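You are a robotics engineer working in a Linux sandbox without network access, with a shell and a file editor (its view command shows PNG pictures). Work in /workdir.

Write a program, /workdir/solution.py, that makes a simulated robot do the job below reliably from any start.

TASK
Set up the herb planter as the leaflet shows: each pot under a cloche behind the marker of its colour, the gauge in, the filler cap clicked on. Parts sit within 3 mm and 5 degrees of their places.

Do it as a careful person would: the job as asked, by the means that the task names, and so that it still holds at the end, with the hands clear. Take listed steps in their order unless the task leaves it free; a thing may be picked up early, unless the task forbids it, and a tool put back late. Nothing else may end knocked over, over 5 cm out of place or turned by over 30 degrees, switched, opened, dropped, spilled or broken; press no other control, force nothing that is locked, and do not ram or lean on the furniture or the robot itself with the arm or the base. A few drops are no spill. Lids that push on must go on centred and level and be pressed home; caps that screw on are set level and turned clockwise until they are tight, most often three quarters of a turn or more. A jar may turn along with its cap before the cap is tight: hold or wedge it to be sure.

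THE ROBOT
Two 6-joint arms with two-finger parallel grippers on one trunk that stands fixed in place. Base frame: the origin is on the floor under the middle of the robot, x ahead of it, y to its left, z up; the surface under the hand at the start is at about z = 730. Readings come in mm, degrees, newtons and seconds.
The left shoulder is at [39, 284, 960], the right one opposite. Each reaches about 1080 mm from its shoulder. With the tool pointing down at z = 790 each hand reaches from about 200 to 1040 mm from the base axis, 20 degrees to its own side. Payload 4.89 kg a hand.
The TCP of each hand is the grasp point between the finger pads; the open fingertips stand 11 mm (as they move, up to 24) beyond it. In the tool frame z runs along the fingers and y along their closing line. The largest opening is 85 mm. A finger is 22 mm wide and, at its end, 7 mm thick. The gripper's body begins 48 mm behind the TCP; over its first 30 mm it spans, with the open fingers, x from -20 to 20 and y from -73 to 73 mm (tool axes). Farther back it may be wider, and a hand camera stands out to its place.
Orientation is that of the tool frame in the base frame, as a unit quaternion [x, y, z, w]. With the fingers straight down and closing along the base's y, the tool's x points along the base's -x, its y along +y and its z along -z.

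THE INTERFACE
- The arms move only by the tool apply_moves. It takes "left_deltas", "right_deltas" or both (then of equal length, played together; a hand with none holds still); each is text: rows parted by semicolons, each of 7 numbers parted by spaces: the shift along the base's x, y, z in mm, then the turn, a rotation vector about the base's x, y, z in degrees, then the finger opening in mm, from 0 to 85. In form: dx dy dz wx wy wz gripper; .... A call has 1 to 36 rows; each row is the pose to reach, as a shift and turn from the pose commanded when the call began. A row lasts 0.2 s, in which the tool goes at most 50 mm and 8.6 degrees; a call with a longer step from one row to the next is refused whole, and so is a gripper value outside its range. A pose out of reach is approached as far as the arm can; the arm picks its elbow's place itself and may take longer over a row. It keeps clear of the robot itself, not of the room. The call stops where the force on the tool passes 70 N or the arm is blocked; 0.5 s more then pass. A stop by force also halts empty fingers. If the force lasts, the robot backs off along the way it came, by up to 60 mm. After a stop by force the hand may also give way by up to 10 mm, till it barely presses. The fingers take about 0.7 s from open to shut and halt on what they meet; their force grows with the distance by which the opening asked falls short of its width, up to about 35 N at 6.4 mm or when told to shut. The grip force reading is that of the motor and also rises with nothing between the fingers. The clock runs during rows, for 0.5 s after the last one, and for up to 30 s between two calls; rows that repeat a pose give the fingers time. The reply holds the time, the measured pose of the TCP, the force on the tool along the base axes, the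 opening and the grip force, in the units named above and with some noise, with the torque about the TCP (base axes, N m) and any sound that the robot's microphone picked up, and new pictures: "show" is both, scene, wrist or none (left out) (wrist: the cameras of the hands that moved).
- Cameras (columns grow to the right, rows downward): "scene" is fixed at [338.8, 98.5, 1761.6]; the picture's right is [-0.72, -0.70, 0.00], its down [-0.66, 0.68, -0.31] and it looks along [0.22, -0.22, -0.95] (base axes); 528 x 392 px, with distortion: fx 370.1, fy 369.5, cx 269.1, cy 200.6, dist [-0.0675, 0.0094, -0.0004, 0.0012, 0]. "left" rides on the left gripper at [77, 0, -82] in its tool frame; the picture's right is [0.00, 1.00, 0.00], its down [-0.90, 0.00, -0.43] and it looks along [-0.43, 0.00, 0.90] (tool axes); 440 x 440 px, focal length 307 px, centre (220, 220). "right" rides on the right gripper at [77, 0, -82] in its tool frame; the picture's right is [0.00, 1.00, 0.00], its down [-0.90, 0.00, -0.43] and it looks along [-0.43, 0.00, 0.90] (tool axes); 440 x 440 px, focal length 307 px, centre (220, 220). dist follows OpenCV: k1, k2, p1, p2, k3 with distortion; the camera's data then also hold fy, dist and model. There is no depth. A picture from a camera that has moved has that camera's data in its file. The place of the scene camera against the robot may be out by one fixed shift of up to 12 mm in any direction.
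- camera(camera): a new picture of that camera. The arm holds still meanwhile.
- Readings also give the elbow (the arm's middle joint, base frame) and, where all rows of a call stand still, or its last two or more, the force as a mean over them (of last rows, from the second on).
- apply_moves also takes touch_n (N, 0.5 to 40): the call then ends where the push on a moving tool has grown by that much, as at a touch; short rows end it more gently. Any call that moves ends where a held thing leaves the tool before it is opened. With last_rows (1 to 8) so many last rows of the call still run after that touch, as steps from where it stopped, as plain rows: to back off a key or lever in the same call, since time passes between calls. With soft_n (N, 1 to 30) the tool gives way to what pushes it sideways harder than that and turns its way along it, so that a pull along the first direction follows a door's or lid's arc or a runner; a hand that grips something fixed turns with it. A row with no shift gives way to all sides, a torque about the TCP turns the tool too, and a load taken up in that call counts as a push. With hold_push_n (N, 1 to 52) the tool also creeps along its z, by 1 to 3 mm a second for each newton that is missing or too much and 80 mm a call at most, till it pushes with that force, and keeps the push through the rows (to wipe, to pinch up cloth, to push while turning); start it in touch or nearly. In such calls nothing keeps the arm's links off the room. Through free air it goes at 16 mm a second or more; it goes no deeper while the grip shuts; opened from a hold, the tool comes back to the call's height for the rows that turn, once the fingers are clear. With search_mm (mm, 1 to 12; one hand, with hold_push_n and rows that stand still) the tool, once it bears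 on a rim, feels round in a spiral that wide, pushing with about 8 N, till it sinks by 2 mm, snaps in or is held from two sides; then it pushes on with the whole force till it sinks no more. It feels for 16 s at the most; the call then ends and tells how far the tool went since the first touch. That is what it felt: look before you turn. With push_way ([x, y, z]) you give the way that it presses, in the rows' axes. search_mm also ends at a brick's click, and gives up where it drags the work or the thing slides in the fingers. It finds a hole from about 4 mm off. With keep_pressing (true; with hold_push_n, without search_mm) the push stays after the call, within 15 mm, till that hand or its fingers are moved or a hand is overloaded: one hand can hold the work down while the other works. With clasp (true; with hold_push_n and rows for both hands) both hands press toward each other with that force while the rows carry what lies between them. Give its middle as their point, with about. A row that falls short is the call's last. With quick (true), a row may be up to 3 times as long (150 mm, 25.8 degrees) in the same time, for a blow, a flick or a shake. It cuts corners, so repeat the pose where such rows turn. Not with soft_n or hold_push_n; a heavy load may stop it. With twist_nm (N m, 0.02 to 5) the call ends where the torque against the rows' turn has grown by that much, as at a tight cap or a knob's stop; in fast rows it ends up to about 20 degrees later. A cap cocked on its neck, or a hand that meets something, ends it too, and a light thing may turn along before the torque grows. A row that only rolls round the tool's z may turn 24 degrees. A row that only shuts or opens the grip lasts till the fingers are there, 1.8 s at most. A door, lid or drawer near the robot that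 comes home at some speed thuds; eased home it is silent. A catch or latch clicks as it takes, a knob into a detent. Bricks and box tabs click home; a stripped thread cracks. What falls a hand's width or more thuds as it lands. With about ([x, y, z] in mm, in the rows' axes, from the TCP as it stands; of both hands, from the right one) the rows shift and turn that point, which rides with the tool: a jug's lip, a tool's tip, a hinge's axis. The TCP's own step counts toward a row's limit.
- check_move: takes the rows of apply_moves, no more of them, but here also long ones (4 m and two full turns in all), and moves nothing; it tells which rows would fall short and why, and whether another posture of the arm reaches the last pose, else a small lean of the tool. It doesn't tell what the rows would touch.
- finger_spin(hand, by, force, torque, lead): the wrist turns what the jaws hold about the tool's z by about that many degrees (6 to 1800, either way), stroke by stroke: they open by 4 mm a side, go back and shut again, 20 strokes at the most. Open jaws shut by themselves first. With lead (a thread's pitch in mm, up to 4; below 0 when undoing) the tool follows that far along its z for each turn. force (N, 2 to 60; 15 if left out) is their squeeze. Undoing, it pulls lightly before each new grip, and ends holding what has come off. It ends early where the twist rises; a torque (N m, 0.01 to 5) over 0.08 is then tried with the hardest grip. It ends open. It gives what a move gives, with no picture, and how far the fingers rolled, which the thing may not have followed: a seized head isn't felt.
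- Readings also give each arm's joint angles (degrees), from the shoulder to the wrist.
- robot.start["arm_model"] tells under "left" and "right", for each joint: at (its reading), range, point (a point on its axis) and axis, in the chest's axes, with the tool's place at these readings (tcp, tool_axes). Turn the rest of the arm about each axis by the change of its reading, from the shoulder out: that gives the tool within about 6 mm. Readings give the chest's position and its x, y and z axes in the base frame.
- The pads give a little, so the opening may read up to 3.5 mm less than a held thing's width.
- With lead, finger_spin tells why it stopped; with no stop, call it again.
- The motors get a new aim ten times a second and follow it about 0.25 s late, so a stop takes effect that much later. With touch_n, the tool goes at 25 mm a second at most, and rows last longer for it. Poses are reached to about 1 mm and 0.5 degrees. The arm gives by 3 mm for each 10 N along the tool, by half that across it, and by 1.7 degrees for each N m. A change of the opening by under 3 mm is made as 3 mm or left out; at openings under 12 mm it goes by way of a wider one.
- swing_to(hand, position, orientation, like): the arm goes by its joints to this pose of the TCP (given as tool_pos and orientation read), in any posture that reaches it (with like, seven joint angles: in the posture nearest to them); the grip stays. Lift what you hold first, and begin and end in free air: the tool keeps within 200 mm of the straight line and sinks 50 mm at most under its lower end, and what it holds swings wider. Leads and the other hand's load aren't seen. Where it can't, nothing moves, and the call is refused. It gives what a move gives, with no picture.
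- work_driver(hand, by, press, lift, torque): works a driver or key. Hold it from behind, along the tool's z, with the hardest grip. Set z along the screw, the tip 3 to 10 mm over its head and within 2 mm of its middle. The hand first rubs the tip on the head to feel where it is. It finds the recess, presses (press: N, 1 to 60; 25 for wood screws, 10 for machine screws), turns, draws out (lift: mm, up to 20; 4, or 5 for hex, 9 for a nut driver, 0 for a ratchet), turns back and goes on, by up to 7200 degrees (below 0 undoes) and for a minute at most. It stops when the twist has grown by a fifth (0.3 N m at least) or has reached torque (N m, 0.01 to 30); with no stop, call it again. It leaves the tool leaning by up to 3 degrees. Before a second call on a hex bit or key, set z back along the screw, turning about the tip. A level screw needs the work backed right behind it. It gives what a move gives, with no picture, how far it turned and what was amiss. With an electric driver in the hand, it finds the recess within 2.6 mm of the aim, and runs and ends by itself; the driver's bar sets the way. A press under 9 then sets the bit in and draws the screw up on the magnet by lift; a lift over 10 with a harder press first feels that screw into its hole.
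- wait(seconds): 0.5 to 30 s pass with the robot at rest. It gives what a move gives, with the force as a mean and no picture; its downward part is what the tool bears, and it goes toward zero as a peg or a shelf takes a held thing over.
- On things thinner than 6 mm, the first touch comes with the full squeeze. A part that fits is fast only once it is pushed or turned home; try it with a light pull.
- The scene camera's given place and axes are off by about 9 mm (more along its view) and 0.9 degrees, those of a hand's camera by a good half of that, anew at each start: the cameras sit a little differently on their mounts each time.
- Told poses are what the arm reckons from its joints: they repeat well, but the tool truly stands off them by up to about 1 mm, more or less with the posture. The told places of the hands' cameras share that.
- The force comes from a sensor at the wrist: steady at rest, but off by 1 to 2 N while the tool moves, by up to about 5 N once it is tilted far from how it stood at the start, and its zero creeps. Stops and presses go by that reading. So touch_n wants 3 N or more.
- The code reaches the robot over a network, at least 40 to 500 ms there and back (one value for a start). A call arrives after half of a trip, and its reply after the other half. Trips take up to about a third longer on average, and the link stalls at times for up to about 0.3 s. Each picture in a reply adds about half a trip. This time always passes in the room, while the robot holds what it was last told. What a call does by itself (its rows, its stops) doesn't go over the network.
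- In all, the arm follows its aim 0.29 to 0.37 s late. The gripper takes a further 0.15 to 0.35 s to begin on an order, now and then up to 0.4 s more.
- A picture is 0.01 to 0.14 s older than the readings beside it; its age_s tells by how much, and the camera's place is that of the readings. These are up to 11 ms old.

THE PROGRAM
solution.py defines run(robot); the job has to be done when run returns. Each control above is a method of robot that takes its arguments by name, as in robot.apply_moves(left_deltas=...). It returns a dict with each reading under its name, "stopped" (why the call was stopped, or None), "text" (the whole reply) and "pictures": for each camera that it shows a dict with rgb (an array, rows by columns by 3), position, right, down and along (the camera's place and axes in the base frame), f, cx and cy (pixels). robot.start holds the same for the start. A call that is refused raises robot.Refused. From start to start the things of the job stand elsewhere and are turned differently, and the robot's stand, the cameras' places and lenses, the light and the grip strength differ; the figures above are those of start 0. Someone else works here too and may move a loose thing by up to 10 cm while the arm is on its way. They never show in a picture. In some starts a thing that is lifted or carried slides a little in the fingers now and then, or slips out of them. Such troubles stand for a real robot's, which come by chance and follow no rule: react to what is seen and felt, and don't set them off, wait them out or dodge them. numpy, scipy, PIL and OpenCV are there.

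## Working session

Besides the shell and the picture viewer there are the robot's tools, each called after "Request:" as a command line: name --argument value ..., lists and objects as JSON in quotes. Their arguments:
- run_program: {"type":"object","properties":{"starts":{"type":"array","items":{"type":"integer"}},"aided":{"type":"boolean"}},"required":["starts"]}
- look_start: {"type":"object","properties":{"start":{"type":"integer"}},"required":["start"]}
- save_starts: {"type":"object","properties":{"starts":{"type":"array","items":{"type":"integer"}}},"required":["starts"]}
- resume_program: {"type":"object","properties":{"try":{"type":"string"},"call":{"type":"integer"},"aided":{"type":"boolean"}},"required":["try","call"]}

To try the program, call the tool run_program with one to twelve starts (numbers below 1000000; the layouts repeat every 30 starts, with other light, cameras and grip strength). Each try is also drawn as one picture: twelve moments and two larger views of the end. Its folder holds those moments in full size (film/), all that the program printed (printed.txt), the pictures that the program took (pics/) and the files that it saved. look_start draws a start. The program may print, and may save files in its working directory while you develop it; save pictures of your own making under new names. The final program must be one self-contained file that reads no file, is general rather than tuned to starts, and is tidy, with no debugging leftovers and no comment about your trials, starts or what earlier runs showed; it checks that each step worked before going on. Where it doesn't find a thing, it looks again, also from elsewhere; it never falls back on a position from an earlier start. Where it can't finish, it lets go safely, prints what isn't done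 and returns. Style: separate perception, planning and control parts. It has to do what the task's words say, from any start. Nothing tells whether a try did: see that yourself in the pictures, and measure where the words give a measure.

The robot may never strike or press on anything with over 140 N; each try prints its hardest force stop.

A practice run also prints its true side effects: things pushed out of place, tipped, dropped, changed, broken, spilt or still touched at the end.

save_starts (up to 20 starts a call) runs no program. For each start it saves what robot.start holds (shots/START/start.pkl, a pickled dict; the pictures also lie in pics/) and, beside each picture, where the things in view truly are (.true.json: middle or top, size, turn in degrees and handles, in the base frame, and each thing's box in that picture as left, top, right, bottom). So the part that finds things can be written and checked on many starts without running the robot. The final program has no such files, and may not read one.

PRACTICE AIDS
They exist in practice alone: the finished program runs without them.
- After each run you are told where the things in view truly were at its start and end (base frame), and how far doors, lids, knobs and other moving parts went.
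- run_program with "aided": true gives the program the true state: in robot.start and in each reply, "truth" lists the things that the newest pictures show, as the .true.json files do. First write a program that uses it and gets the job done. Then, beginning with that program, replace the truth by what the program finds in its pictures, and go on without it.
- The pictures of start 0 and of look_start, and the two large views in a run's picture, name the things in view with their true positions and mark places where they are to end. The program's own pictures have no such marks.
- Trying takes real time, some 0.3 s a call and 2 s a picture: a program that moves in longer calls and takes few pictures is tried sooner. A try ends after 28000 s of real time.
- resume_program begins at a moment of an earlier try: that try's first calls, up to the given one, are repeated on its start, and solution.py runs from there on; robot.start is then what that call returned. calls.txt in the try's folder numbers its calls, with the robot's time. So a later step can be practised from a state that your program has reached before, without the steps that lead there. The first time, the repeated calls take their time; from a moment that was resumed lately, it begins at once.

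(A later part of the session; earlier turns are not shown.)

View /tmp/o.png

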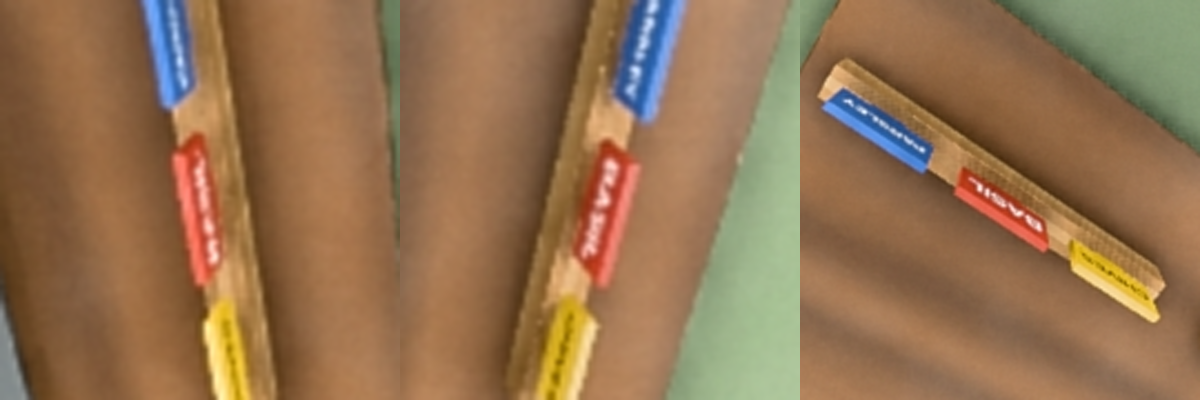

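```bash
cd /workdir && wc -l dev/src/*.py && cat dev/src/00_head.py dev/src/10_model.py
```

```text
  130 dev/src/00_head.py
  113 dev/src/10_model.py
  213 dev/src/20_view.py
  231 dev/src/25_fit.py
  186 dev/src/30_scene.py
   56 dev/src/40_kin.py
  159 dev/src/50_plan.py
   97 dev/src/60_arm.py
  339 dev/src/70_job.py
 1524 total
"""Sets up the herb planter in the order of its leaflet.

The trough is drawn to a free place that both arms reach. The deck, the filler
cap, the pots, the markers, the gauge and the cloches then go on one by one.
Each part is measured with a hand camera where it stands, again in the fingers
and once more at its place. Lengths are in mm, angles in degrees, forces in N;
a pose is a 4 x 4 matrix.
"""
import itertools
from dataclasses import dataclass
from functools import cached_property

import cv2
import numpy as np
from scipy.ndimage import gaussian_filter1d
from scipy.optimize import least_squares
from scipy.spatial import ConvexHull
from scipy.spatial.transform import Rotation


# =============================================================================
# Geometry
# =============================================================================

UP = np.array([0.0, 0.0, 1.0])
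inv = np.linalg.inv
norm = np.linalg.norm


def shift(x=0.0, y=0.0, z=0.0):
    pose = np.eye(4)
    pose[:3, 3] = x, y, z
    return pose


def turn(x=0.0, y=0.0, z=0.0):
    """The pose of a rotation vector."""
    pose = np.eye(4)
    pose[:3, :3] = cv2.Rodrigues(np.radians([x, y, z], dtype=float))[0]
    return pose


def nudge(six):
    """The pose of a shift followed by a rotation vector."""
    pose = turn(*six[3:])
    pose[:3, 3] = six[:3]
    return pose


def rotvec(pose):
    return Rotation.from_matrix(pose[:3, :3]).as_rotvec(degrees=True)


def apply(pose, points):
    return np.asarray(points, float) @ pose[:3, :3].T + pose[:3, 3]


def origin(pose):
    return pose[:3, 3].copy()


def yaw_of(pose):
    return np.degrees(np.arctan2(pose[1, 0], pose[0, 0]))


def tilt_of(pose):
    return np.degrees(np.arccos(np.clip(pose[2, 2], -1, 1)))


def wrap(angle, period=360.0):
    return (angle + period / 2) % period - period / 2


def unit(vectors):
    return vectors / np.maximum(norm(vectors, axis=-1, keepdims=True), 1e-9)


def ring(radius, z=0.0, centre=(0.0, 0.0), count=48):
    angle = np.arange(count) * 2 * np.pi / count
    return np.c_[centre[0] + radius * np.cos(angle), centre[1] + radius * np.sin(angle), np.full(count, z)]


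def rectangle(x, y, z=0.0):
    """A level rectangle, from its two ranges."""
    return np.array([(x[0], y[0], z), (x[1], y[0], z), (x[1], y[1], z), (x[0], y[1], z)], float)


def rounded_rectangle(half_x, half_y, radius, z=0.0):
    angle = np.radians(np.linspace(0, 90, 7))
    arc = np.c_[half_x - radius + radius * np.cos(angle), half_y - radius + radius * np.sin(angle)]
    outline = np.vstack([arc, arc[::-1] * [-1, 1], -arc, arc[::-1] * [1, -1]])
    return np.c_[outline, np.full(len(outline), z)]


def resample(polygon, spacing):
    """Evenly spaced points on a closed polygon, and its direction at each."""
    closed = np.vstack([polygon, polygon[:1]])
    steps = np.diff(closed, axis=0)
    lengths = norm(steps, axis=1)
    ends = np.cumsum(lengths)
    count = max(8, int(ends[-1] / spacing))
    along = (np.arange(count) + 0.5) * ends[-1] / count
    side = np.searchsorted(ends, along)
    share = 1 - (ends[side] - along) / lengths[side]
    return closed[side] + share[:, None] * steps[side], unit(steps[side])


class Solid:
    """The convex solid that some level outlines span."""

    def __init__(self, *outlines):
        self.corners = np.vstack(outlines)
        self.faces = np.unique(ConvexHull(self.corners).equations.round(3), axis=0)

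    def hides(self, eye, points, margin):
        """Which points lie behind the solid, or within `margin` of being so."""
        rate = (points - eye) @ self.faces[:, :3].T
        crossing = (margin - self.faces[:, 3] - self.faces[:, :3] @ eye) / np.where(rate == 0, 1e-9, rate)
        enter = np.where(rate < 0, crossing, 0.0).max(1)
        leave = np.where(rate >= 0, crossing, 1.0).min(1)
        return enter < np.minimum(leave, 1.0)


def lathe(*profile, centre=(0.0, 0.0)):
    """A round solid, from pairs of radius and height."""
    return Solid(*(ring(radius, z, centre) for radius, z in profile))


def box(x, y, z):
    return Solid(rectangle(x, y, z[0]), rectangle(x, y, z[1]))
# =============================================================================
# The kit and the hand, by their dimensions
# =============================================================================

TABLE_Z = 730.0
BOARD_Z = TABLE_Z + 10.0
HERB_COLOURS = ("red", "yellow", "blue")

# A part's frame lies in the middle of its foot. The deck's lies in the middle
# of its top face, with the filler neck toward +x and the rail toward -y.
HALF_LENGTH, HALF_WIDTH, CORNER = 145.0, 55.0, 22.0
TROUGH_HEIGHT, TROUGH_WALL = 58.0, 6.0
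DECK_PLATE, DECK_LIP = 4.0, 7.0
HOLE_X, HOLE_Y, HOLE_RADIUS = (-92.0, -16.0, 60.0), 10.0, 25.5
NECK, NECK_TOP, CAP_TOP = (117.0, 22.0), 12.0, 16.6
SOCKET, SOCKET_TOP = (117.0, -20.0), 8.0
RAIL_X, RAIL_Y, RAIL_TOP = (-118.0, 86.0), -42.0, 16.0


def planter_outline(z):
    return rounded_rectangle(HALF_LENGTH, HALF_WIDTH, CORNER, z)


def rail_outline(z):
    return rectangle(RAIL_X, (RAIL_Y - 6.0, RAIL_Y + 6.0), z)


@dataclass(eq=False)
class Kind:
    """A sort of part: how it looks, what room it takes and how it is handled."""
    pieces: list        # solids in the part's own colour; the first still shows when the part is in
    section: list       # outlines of the level cut by which it is sought from above
    bulk: list          # level outlines that a hand has to keep clear of
    symmetry: float     # the turn after which it looks the same; 0 for a round part
    grip: tuple         # where the fingertips go; they close along y
    width: float        # what then lies between them
    entry: float        # its height over its seat when it starts to go in
    rest: float = 0.0   # its frame's height over the board or table on which it stands
    large: bool = False
    black: tuple = ()   # its black solids
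    marks: tuple = ()   # level edges within its outline, each with the cue that shows its near side

    @property
    def solids(self):
        return [*self.pieces, *self.black]


TROUGH = Kind(pieces=[Solid(planter_outline(0), planter_outline(TROUGH_HEIGHT))],
              section=[planter_outline(TROUGH_HEIGHT)],
              bulk=[planter_outline(TROUGH_HEIGHT), planter_outline(TROUGH_HEIGHT / 2)],
              symmetry=180, grip=(0, TROUGH_WALL / 2 - HALF_WIDTH, 36), width=TROUGH_WALL, entry=0, large=True)
DECK = Kind(pieces=[Solid(planter_outline(-DECK_PLATE), planter_outline(0))],
            section=[planter_outline(0)] + [ring(HOLE_RADIUS, 0, (x, HOLE_Y)) for x in HOLE_X],
            bulk=[planter_outline(0), rail_outline(RAIL_TOP), ring(11.2, NECK_TOP, NECK), ring(9.5, SOCKET_TOP, SOCKET)],
            symmetry=360, grip=(0, RAIL_Y, 3), width=12, entry=DECK_LIP, rest=DECK_PLATE + DECK_LIP, large=True)
CAP = Kind(pieces=[lathe((14.8, 0), (14.8, 15.7), (14.0, 16.6))],
           section=[ring(14, 14)], bulk=[ring(15, 16.6), ring(15, 6)],
           symmetry=0, grip=(0, 0, 4), width=30, entry=NECK_TOP)
POT = Kind(pieces=[lathe((28.2, 41.7), (28.2, 54.2), (27.5, 55.8), (26, 56.4)), lathe((19.4, 0), (25, 42))],
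           marks=[(ring(25.9, 55.6), "dark")],
           section=[ring(28.5, 53), ring(24, 53)], bulk=[ring(12, 56), ring(28, 56), ring(28, 42), ring(22, 20)],
           symmetry=0, grip=(0, 0, 45), width=56, entry=42)
MARKER = Kind(pieces=[box((-17, 17), (-1.5, 1.5), (15, 37))],
              section=[rectangle((-16, 16), (-2.5, 2.5), 27)],
              bulk=[rectangle((-17, 17), (-1.5, 1.5), 37), rectangle((-26, 26), (-6, 6), 15)],
              symmetry=180, grip=(0, 0, 20), width=3, entry=15, rest=1)
GAUGE = Kind(pieces=[lathe((7.5, 59), (7.5, 84), (6.5, 86), (4.5, 87))],
             black=(lathe((9, 55.5), (9, 59)), lathe((3.6, 0), (4.65, 1.5), (4.65, 55.5))),
             section=[ring(7.5, 80)], bulk=[ring(7.5, 87), ring(9, 59), ring(13, 30), ring(13, 10)],
             symmetry=0, grip=(0, 0, 64), width=14.5, entry=55.5)
CLOCHE = Kind(pieces=[lathe((9, 66), (9, 75), (8.2, 76))],
              section=[ring(8.5, 73)],
              bulk=[ring(9, 76), ring(14, 64), ring(24, 56), ring(32.5, 42), ring(32.5, 20), ring(32.5, 5)],
              symmetry=0, grip=(0, 0, 66), width=18, entry=13)


@dataclass(eq=False)
class Thing:
    name: str
    kind: Kind
    colour: str
    place: np.ndarray = None    # its seat, in the frame of the part that takes it
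    pose: np.ndarray = None     # where it was last seen; None while it is lost or in a hand
    done: bool = False

    def bulk(self):
        return apply(self.pose, np.vstack([resample(outline, 4.0)[0] for outline in self.kind.bulk]))


DOWN = np.diag([-1.0, 1.0, -1.0, 1.0])
MOUNT = shift(77.0, 0.0, -81.6) @ turn(y=-25.48) @ turn(z=90.0)
FULL_OPENING, PAD_HALF = 85.0, 11.0


def tip_reach(gap):
    """How far the fingertips stand beyond the TCP at this opening."""
    link = 57.15
    return -32.9 + link * np.sqrt(1 - ((gap / 2 - 5.5) / link) ** 2)


def finger_boxes(gap):
    """Boxes in the tool frame that hold the fingers, each as its lowest and highest corner."""
    tip, half = tip_reach(gap), gap / 2
    one_side = [((-11, half, tip - 8), (11, half + 7, tip)),
                ((-11, half, tip - 38), (11, half + 13, tip - 8)),
                ((-19.5, half + 1, tip - 56), (19.5, half + 34, tip - 35)),
                ((-19.5, min(half, 6), -95), (19.5, min(half + 46, 73), tip - 56))]
    mirrored = [((low[0], -high[1], low[2]), (high[0], -low[1], high[2])) for low, high in one_side]
    return np.array(one_side + mirrored, float)


BODY_BOXES = np.array([((-20, -42, -80), (20, 42, -48)), ((-38, -38, -200), (38, 38, -72)),
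                       ((-58, -22, -115), (-35, 22, -72)), ((68, -17, -112), (106, 17, -73))], float)
```

```bash
cd /workdir && cat dev/src/20_view.py dev/src/25_fit.py
```

```text
# =============================================================================
# Perception: pictures
# =============================================================================

TABLE_RGB = np.array([130.0, 158.0, 122.0])

# Ranges of hue, saturation and brightness in a picture that is balanced on the table's green.
COLOUR_RANGES = {"red": [((-15, 19), (0.48, 1), (0.2, 9))],
                 "yellow": [((38, 66), (0.5, 1), (0.35, 9))],
                 "blue": [((198, 240), (0.42, 1), (0.2, 9))],
                 "teal": [((160, 194), (0.33, 1), (0.3, 9))],
                 "green": [((113, 148), (0.33, 1), (0.15, 9))],
                 "white": [((-60, 300), (0, 0.18), (0.66, 9))],
                 "beige": [((30, 80), (0, 0.36), (0.5, 9)), ((-60, 300), (0, 0.08), (0.7, 9))],
                 "grey": [((140, 260), (0, 0.28), (0.15, 0.7)), ((-60, 300), (0, 0.07), (0.15, 0.62))],
                 "table": [((85, 135), (0.13, 0.36), (0.25, 9))]}

# Weights of red, green and blue under which a thing of this colour is brighter than its background.
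COLOUR_CUES = {"red": (1.0, -2.0, 0.6), "yellow": (0.0, 1.0, -0.8), "blue": (-1.0, 0.0, 1.0),
               "teal": (-1.0, 0.0, 1.0), "green": (-0.7, 1.0, -0.6), "white": (0.5, 0.0, 0.5),
               "dark": (-0.33, -0.33, -0.33)}


class Camera:
    """What is known of a hand camera's errors. Its views share it, so they gain from a better calibration."""

    def __init__(self):
        self.offset = np.zeros(6)
        self.gain = np.ones(3)
        self.calibrated = False

    def balance(self, views):
        """Takes out the camera's colour cast, so that the table gets its usual green."""
        pixels = np.vstack([view.raw[::3, ::3].reshape(-1, 3) for view in views]).astype(float)
        green = pixels[(pixels[:, 1] > 1.04 * pixels[:, [0, 2]].max(1)) & (pixels[:, 1] > 60)]
        if len(green) > 0.05 * len(pixels):
            self.gain = TABLE_RGB / np.median(green, axis=0)


class View:
    """A picture of a hand camera, with its geometry."""

    def __init__(self, picture, camera, gap):
        self.raw = np.asarray(picture["rgb"])[..., :3]
        self.camera, self.gap = camera, gap
        axes = np.array([picture["right"], picture["down"], picture["along"]], float).T
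        self.told = shift(*picture["position"])
        self.told[:3, :3] = Rotation.from_matrix(axes).as_matrix()
        self.tool = self.told @ inv(MOUNT)
        self.lens = np.array([[picture["f"], 0, picture["cx"] - 0.5], [0, picture["f"], picture["cy"] - 0.5], [0, 0, 1]])

    @property
    def eye(self):
        return apply(self.told, self.camera.offset[:3])

    def projection(self, offset=None):
        return self.lens @ inv(self.told @ nudge(self.camera.offset if offset is None else offset))[:3]

    def project(self, points, offset=None):
        projection = self.projection(offset)
        scaled = points @ projection[:, :3].T + projection[:, 3]
        return scaled[..., :2] / np.maximum(scaled[..., 2:], 1.0)

    def on_plane(self, pixel, z):
        """The point at height z that shows at this pixel."""
        ray = np.linalg.solve(self.projection()[:, :3], np.r_[pixel, 1.0])
        return self.eye + ray * (z - self.eye[2]) / ray[2]

    def inside(self, pixels, margin=3.0):
        size = np.array(self.raw.shape[1::-1])
        return ((pixels > margin) & (pixels < size - 1 - margin)).all(-1)

    def behind_fingers(self, points, margin=0.6):
        to_tool = inv(self.tool)
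        eye = apply(to_tool, self.eye)
        rays = apply(to_tool, points) - eye
        rays = np.where(abs(rays) < 1e-9, 1e-9, rays)[:, None]
        boxes = finger_boxes(self.gap)
        low, high = (boxes[:, 0] - margin - eye) / rays, (boxes[:, 1] + margin - eye) / rays
        enter, leave = np.minimum(low, high).max(2), np.maximum(low, high).min(2)
        return ((enter < leave) & (enter < 1) & (leave > 0)).any(1)

    def shows(self, points):
        return self.inside(self.project(points)) & ~self.behind_fingers(points)

    def silhouette(self, solids, margin):
        """The pixels that convex solids cover, each given by its corners in the base frame."""
        mask = np.zeros(self.raw.shape[:2], np.uint8)
        for corners in solids:
            pixels = np.clip(self.project(corners), -5000, 5000).round().astype(np.int32)
            cv2.fillConvexPoly(mask, cv2.convexHull(pixels), 1)
        return cv2.dilate(mask, np.ones((2 * margin + 1,) * 2, np.uint8)) > 0

    @cached_property
    def unhidden(self):
        boxes = [np.array(list(itertools.product(*corners.T))) for corners in finger_boxes(self.gap)]
        return ~self.silhouette([apply(self.tool, corners) for corners in boxes], 3)

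    @property
    def rgb(self):
        gain = self.camera.gain
        return np.minimum(self.raw * gain, 255 * gain.min()).astype(np.float32)

    @property
    def hsv(self):
        """Hue (-60 to 300), saturation and brightness, as three images."""
        hue, saturation, brightness = cv2.split(cv2.cvtColor(self.rgb / 255, cv2.COLOR_RGB2HSV))
        return np.where(hue > 300, hue - 360, hue), saturation, brightness

    def mask(self, colour):
        """The pixels of this colour."""
        hsv = self.hsv
        return self.unhidden & np.any(
            [np.all([(low <= image) & (image <= high) for image, (low, high) in zip(hsv, ranges)], axis=0)
             for ranges in COLOUR_RANGES[colour]], axis=0)

    def cue(self, name):
        """An image in which things of this colour are bright; "rgb" is the picture itself."""
        picture = self.raw.astype(np.float32)
        return picture if name == "rgb" else picture @ (self.camera.gain * COLOUR_CUES[name]).astype(np.float32)


class Chart:
    """A square grid on a level plane, onto which pictures are mapped as if seen from straight above."""

    def __init__(self, centre, reach, cell):
        self.cell = cell
        self.corner = np.array(centre[:2], float) - reach
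        self.size = 2 * int(reach / cell) + 1

    def cells(self, points):
        return (points[..., :2] - self.corner) / self.cell

    def point(self, column, row):
        return self.corner + self.cell * np.stack([column, row], axis=-1)

    def chart(self, view, image, z):
        plane = np.array([[self.cell, 0, self.corner[0]], [0, self.cell, self.corner[1]], [0, 0, z], [0, 0, 1]])
        return cv2.warpPerspective(image.astype(np.float32), view.projection() @ plane, (self.size, self.size),
                                   flags=cv2.INTER_LINEAR | cv2.WARP_INVERSE_MAP)


def section_kernel(kind, yaw, cell):
    """A filter that gives 1 where a part's section is filled and its surroundings are empty."""
    fine = 4
    half = int((abs(kind.section[0][:, :2]).max() * 1.1 + 16) / cell)
    side = (2 * half + 1) * fine
    core = np.zeros((side, side), np.uint8)
    outlines = [apply(turn(z=yaw), outline)[:, :2] * fine / cell + (side - 1) / 2 for outline in kind.section]
    cv2.fillPoly(core, [outline.round().astype(np.int32) for outline in outlines], 1)
    distance = cv2.distanceTransform(1 - core, cv2.DIST_L2, 3) * cell / fine
    halo = (distance > 4) & (distance < 14)
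    kernel = core / core.sum() - halo / halo.sum()
    return kernel.reshape(2 * half + 1, fine, 2 * half + 1, fine).sum((1, 3)).astype(np.float32)


def seek(thing, views, centre, reach, ground):
    """Yields likely poses of a thing that stands on the ground near the centre, each with a score, the best first."""
    kind = thing.kind
    chart = Chart(centre, reach + 160 * kind.large, 4.0 if kind.large else 2.0)
    z = ground + kind.rest + kind.section[0][0, 2]
    filled = sum(chart.chart(view, view.mask(thing.colour), z) for view in views)
    seen = sum(chart.chart(view, view.unhidden, z) for view in views)
    filled /= np.maximum(seen, 0.5)
    score, yaws = np.zeros_like(filled), np.zeros_like(filled)
    for yaw in np.arange(0, kind.symmetry or 1, 4.0 if kind.large else 10.0) - kind.symmetry / 2:
        response = cv2.filter2D(filled, -1, section_kernel(kind, yaw, chart.cell), borderType=cv2.BORDER_CONSTANT)
        yaws[response > score] = yaw
        score = np.maximum(score, response)
    while score.max() > 0.2:
        row, column = np.unravel_index(score.argmax(), score.shape)
        yield shift(*chart.point(column, row), ground + kind.rest) @ turn(z=yaws[row, column]), score.max()
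        cv2.circle(score, (int(column), int(row)), int(30 / chart.cell), 0, -1)


def leaflet_panel(view):
    """The pixels of the leaflet's view from above: a dark panel on white paper that holds the teal cap."""
    _, saturation, brightness = view.hsv
    paper = (brightness > 0.62) & (saturation < 0.25)
    ink = cv2.morphologyEx((~paper).astype(np.uint8), cv2.MORPH_OPEN, np.ones((7, 7), np.uint8))
    ink &= view.unhidden
    teal = view.mask("teal")
    for contour in sorted(cv2.findContours(ink, cv2.RETR_LIST, cv2.CHAIN_APPROX_NONE)[0], key=cv2.contourArea)[::-1]:
        panel = cv2.fillConvexPoly(np.zeros_like(ink), cv2.convexHull(contour), 1)
        border = cv2.dilate(panel, np.ones((7, 7), np.uint8)) > cv2.dilate(panel, np.ones((3, 3), np.uint8))
        if (panel.sum() > 600 and view.inside(contour[:, 0]).all() and (teal & (panel > 0)).sum() > 5
                and (paper & view.unhidden)[border].mean() > 0.75 and np.median(brightness[panel > 0]) < 0.45):
            return panel > 0
    return None


def read_leaflet(view):
    """The colours of the herbs from the deck's far end to its filler end, if the view shows them."""
    panel = leaflet_panel(view)
    if panel is None:
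        return None
    pixels = np.argwhere(panel)
    length = np.linalg.svd(pixels - pixels.mean(0), full_matrices=False)[2][0]
    along = (pixels @ length - (pixels @ length).min()) / np.ptp(pixels @ length)
    if np.median(along[view.mask("teal")[panel]]) < 0.5:
        along = 1 - along
    deck_x = (2 * along - 1) * HALF_LENGTH
    hue, saturation, brightness = (image[panel] for image in view.hsv)
    chroma = np.maximum(saturation * brightness - 0.08, 0)
    amounts = {}
    for colour in HERB_COLOURS:
        low, high = COLOUR_RANGES[colour][0][0]
        weight = chroma * ((low - 5 < hue) & (hue < high - 5))
        amounts[colour] = np.array([weight[abs(deck_x - x) < 30].sum() for x in HOLE_X])
    if any(amount.max() < max(0.3, 0.65 * amount.sum()) for amount in amounts.values()):
        return None
    order = sorted(HERB_COLOURS, key=lambda colour: amounts[colour].argmax())
    return order if [amounts[colour].argmax() for colour in order] == [0, 1, 2] else None
# =============================================================================
# Perception: fitting shapes to the edges in pictures
# =============================================================================

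@dataclass
class Edges:
    """Points on the edges of a shape, with the edges' directions and outward sides."""
    points: np.ndarray
    along: np.ndarray
    outward: np.ndarray
    cue: str = "rgb"

    def where(self, keep):
        return Edges(self.points[keep], self.along[keep], self.outward[keep], self.cue)

    def moved(self, pose):
        return Edges(apply(pose, self.points), self.along @ pose[:3, :3].T, self.outward @ pose[:3, :3].T, self.cue)

    def facing(self, eye):
        """How squarely the wall under each point faces the eye."""
        return (unit(eye - self.points) * self.outward).sum(1)

    def unhidden(self, eye, solids, pose=np.eye(4), beyond=1.0):
        """The points that solids at this pose leave in sight; with `beyond`, those that have none behind either."""
        eye, probes = apply(inv(pose), eye), apply(inv(pose), self.points + 1.4 * self.outward)
        probes = eye + beyond * (probes - eye)
        keep = np.ones(len(probes), bool)
        for solid in solids:
            keep &= ~solid.hides(eye, probes, 0.5)
        return self.where(keep)


def level_edges(polygon, spacing, cue="rgb"):
    """The edges of a level polygon whose corners run anticlockwise."""
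    points, along = resample(polygon, spacing)
    return Edges(points, along, np.cross(along, UP), cue)


def line_edges(start, end, count, outward, cue="rgb"):
    start, end = np.array(start, float), np.array(end, float)
    points = start + (np.arange(count)[:, None] + 0.5) / count * (end - start)
    return Edges(points, np.tile(unit(end - start), (count, 1)), np.tile(np.array(outward, float), (count, 1)), cue)


def outline_edges(solid, eye, cue, spacing=1.5):
    """The outline of a solid as it shows from the eye."""
    sight = unit(solid.corners.mean(0) - eye)
    rays = solid.corners - eye
    flat = 1000 * rays @ np.linalg.svd(sight[None])[2][1:].T / (rays @ sight)[:, None]
    hull = solid.corners[cv2.convexHull(flat.astype(np.float32), returnPoints=False).ravel()]
    points, along = resample(hull, spacing)
    outward = unit(np.cross(along, points - eye))
    outward *= np.sign(((points - hull.mean(0)) * outward).sum(1))[:, None]
    return Edges(points, along, outward, cue)


def part_edges(thing, eye, seated=False, held=False):
    kind = thing.kind
    pieces = kind.pieces[:1 if seated else None]
    result = [outline_edges(solid, eye, thing.colour).unhidden(eye, pieces, beyond=2.0) for solid in pieces]
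    result = [edges.unhidden(eye, kind.black) for edges in result]
    for outline, cue in kind.marks:
        edges = level_edges(outline, 1.5, cue)
        result.append(edges.where(edges.facing(eye) > 0.1))
    return result


def trough_edges(eye):
    rim = level_edges(planter_outline(TROUGH_HEIGHT), 4.0, "white")
    return [rim.where(rim.facing(eye) < 0.0)]


def deck_edges(eye, seated):
    outline = level_edges(planter_outline(0), 6.0)
    x, y = outline.points[:, 0], outline.points[:, 1]
    behind_rail = (y < -50) & (x > RAIL_X[0] - 25) & (x < RAIL_X[1] + 25) & (eye[1] > RAIL_Y + 0.25 * eye[2])
    rail = level_edges(rail_outline(RAIL_TOP), 8.0)
    result = [outline.where((outline.facing(eye) < 0.05) & ~behind_rail), rail.where(rail.facing(eye) > 0.15),
              level_edges(ring(7.65, NECK_TOP, NECK), 2.5, "dark"),
              level_edges(ring(5.2, SOCKET_TOP, SOCKET), 2.0, "dark")]
    if seated:
        seam = level_edges(planter_outline(-DECK_PLATE), 6.0, "dark")
        result.append(seam.where(seam.facing(eye) > 0.15))
    for hole_x in HOLE_X:
        hole = level_edges(ring(HOLE_RADIUS, 0.0, (hole_x, HOLE_Y)), 4.0)
        result.append(hole.where(hole.facing(eye) > -0.05))
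        for side in (-1, 1):
            slot_x, slot_y = hole_x + 6.2 * side, RAIL_Y + 1.7 * side
            result += [line_edges((hole_x - 4.5, slot_y, RAIL_TOP), (hole_x + 4.5, slot_y, RAIL_TOP),
                                  5, (0, side, 0), "dark"),
                       line_edges((slot_x, RAIL_Y - 0.8, RAIL_TOP), (slot_x, RAIL_Y + 0.8, RAIL_TOP),
                                  3, (side, 0, 0), "dark")]
    return result


def finger_edges(gap):
    """The edges of the pads of the open fingers, in the tool frame."""
    tip = tip_reach(gap)
    result = []
    for side in (-1, 1):
        y = side * gap / 2
        result += [line_edges((-10.7, y, tip - 33), (-10.7, y, tip - 9), 16, (-1, 0, 0), "dark"),
                   line_edges((-5, y, tip), (5, y, tip), 10, (0, 0, 1), "dark"),
                   line_edges((11.2, y + side * 1.4, tip - 34), (11.2, y + side * 1.4, tip - 9), 10,
                              (0, side, 0), "dark"),
                   line_edges((11.2, y + side * 1.5, tip - 3.3), (11.2, y + side * 5.5, tip - 3.3), 6, (0, 0, 1))]
    return result


class Matches:
    """Where a picture shows the edges of a shape, each point sought within `reach` pixels across its edge."""
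    STEP = 0.25

    def __init__(self, view, groups, pose, reach):
        self.view, self.sought = view, 0
        found = [(np.zeros((0, 3)), np.zeros((0, 2)), np.zeros((0, 2)))]
        for cue in sorted({edges.cue for edges in groups}):
            points, along, outward = (np.vstack([getattr(edges, name) for edges in groups if edges.cue == cue])
                                      for name in ("points", "along", "outward"))
            if len(points):
                self.sought += len(points)
                found.append(self._seek(Edges(points, along, outward, cue), pose, reach))
        self.points, self.pixels, self.normals = (np.vstack(column) for column in zip(*found))

    def _seek(self, edges, pose, reach):
        pixels, ahead, outside = (self.view.project(apply(pose, edges.points + 0.1 * way))
                                  for way in (0, edges.along, edges.outward))
        along = unit(ahead - pixels)
        normals = along[:, ::-1] * [-1, 1]
        normals *= np.where((normals * (outside - pixels)).sum(1) < 0, -1, 1)[:, None]
        offsets = np.arange(-reach - 1.5, reach + 1.51, self.STEP)
        image, profile = self.view.cue(edges.cue), 0
        for aside in (-0.8, 0.0, 0.8):
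            grid = ((pixels + aside * along)[:, None] + offsets[:, None] * normals[:, None]).astype(np.float32)
            profile = profile + cv2.remap(image, grid[..., 0], grid[..., 1], cv2.INTER_CUBIC,
                                          borderMode=cv2.BORDER_REPLICATE) / 3
        slope = gaussian_filter1d(profile, 2.4, axis=1, order=1, mode="nearest") / self.STEP
        slope = norm(slope, axis=2) / 1.5 if edges.cue == "rgb" else -slope
        middle = slope[:, 1:-1]
        peaks = (middle >= slope[:, :-2]) & (middle > slope[:, 2:]) & (abs(offsets[1:-1]) <= reach)
        best = np.where(peaks, middle * np.exp(-0.5 * (offsets[1:-1] / reach) ** 2), 0).argmax(1)
        rows = np.arange(len(best))
        before, peak, after = (slope[rows, best + k] for k in range(3))
        place = offsets[best + 1] + self.STEP * 0.5 * (before - after) / np.minimum(before - 2 * peak + after, -1e-6)
        good = peaks[rows, best] & (peak > 4.0)
        return edges.points[good], (pixels + place[:, None] * normals)[good], normals[good]

    def errors(self, pose, offset=None):
        return ((self.view.project(apply(pose, self.points), offset) - self.pixels) * self.normals).sum(1)


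def match_shape(view, shape, pose, reach):
    """`shape` gives the edges that show from an eye, both in the shape's frame."""
    groups = shape(apply(inv(pose), view.eye))
    return Matches(view, [edges.where(view.shows(apply(pose, edges.points))) for edges in groups], pose, reach)


@dataclass
class Fit:
    pose: np.ndarray
    share: float    # of the edge points in view, how many were found where the pose puts them
    count: int

    @property
    def good(self):
        return self.share > 0.55 and self.count >= 15


def fit_shape(shape, views, guess, leeway, reach=8.0, pivot=(0, 0, 0)):
    """The pose near `guess` at which a shape's edges lie on those in the pictures.

    `leeway` tells how far the shape is expected to shift along its own axes and to turn about them at the pivot.
    """
    change, leeway = np.zeros(6), np.array(leeway, float)
    before, after = guess @ shift(*pivot), inv(shift(*pivot))

    def errors(six):
        return np.concatenate([match.errors(before @ nudge(six) @ after) for match in matches])

    for span in [span for span in (14, 8, 5, 3, 2, 1.5) if span <= reach]:
        matches = [match_shape(view, shape, before @ nudge(change) @ after, span) for view in views]
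        for _ in range(4):
            error = errors(change)
            slopes = np.array([(errors(change + 0.01 * axis) - error) / 0.01 for axis in np.eye(6)]).T
            weight = 1 / (1 + (error / (0.3 * span)) ** 2)
            change = change - np.linalg.solve(slopes.T @ (weight[:, None] * slopes) + np.diag(leeway ** -2),
                                              slopes.T @ (weight * error) + change / leeway ** 2)
    count = int((abs(errors(change)) < 1.0).sum())
    return Fit(before @ nudge(change) @ after, count / max(1, sum(match.sought for match in matches)), count)


def seek_fingers(view):
    """A first calibration of a hand camera, from where the open fingers show."""
    light = cv2.GaussianBlur(np.log(view.raw.mean(2) + 20), (0, 0), 1.5)
    groups = [edges for edges in finger_edges(view.gap) if edges.cue == "dark"]
    points = np.vstack([edges.points for edges in groups])
    outward = np.vstack([edges.outward for edges in groups])
    steps = np.arange(-14.0, 14.1, 1.0)
    trials = np.array(list(itertools.product(steps, steps, steps[::2])))
    moved = trials @ view.told[:3, :3].T

    def brightness(side):
        pixels = view.project(apply(view.tool, points + side * outward)[None] - moved[:, None], np.zeros(6))
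        pixels = pixels.astype(np.float32)
        return cv2.remap(light, pixels[..., 0], pixels[..., 1], cv2.INTER_LINEAR, borderMode=cv2.BORDER_REPLICATE)

    contrast = np.minimum(brightness(1.0) - brightness(-1.0), 0.5).sum(1)
    view.camera.offset = np.r_[trials[contrast.argmax()], 0, 0, 0]
    calibrate([view], reaches=(5, 3, 2, 1.5))


def calibrate(views, shape=None, pose=np.eye(4), reaches=(5, 3, 2, 1.5)):
    """Refines a camera's offset from views of its open fingers and, if given, of a shape at rest.

    Returns the share of the shape's edges that then fit.
    """
    camera = views[0].camera
    leeway = np.array([10, 10, 10, 0.5, 0.5, 0.5, 10, 10, 3, 0.3, 0.3, 3])
    finger_weight = (0.6 if shape else 1.0) / np.sqrt(len(views))

    def errors(values):
        return np.concatenate([finger_weight * match.errors(match.view.tool, values[:6]) for match in fingers]
                              + [match.errors(pose @ nudge(values[6:]), values[:6]) for match in others]
                              + [0.3 * values / leeway])

    for reach in reaches:
        fingers = [Matches(view, finger_edges(view.gap), view.tool, reach) for view in views]
        others = [match_shape(view, shape, pose, reach) for view in views if shape]
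        values = least_squares(errors, np.r_[camera.offset, np.zeros(6)], loss="cauchy", f_scale=0.25 * reach).x
        camera.offset, pose = values[:6], pose @ nudge(values[6:])
    return sum((abs(match.errors(pose)) < 1.0).sum() for match in others) / max(1, sum(m.sought for m in others))
```

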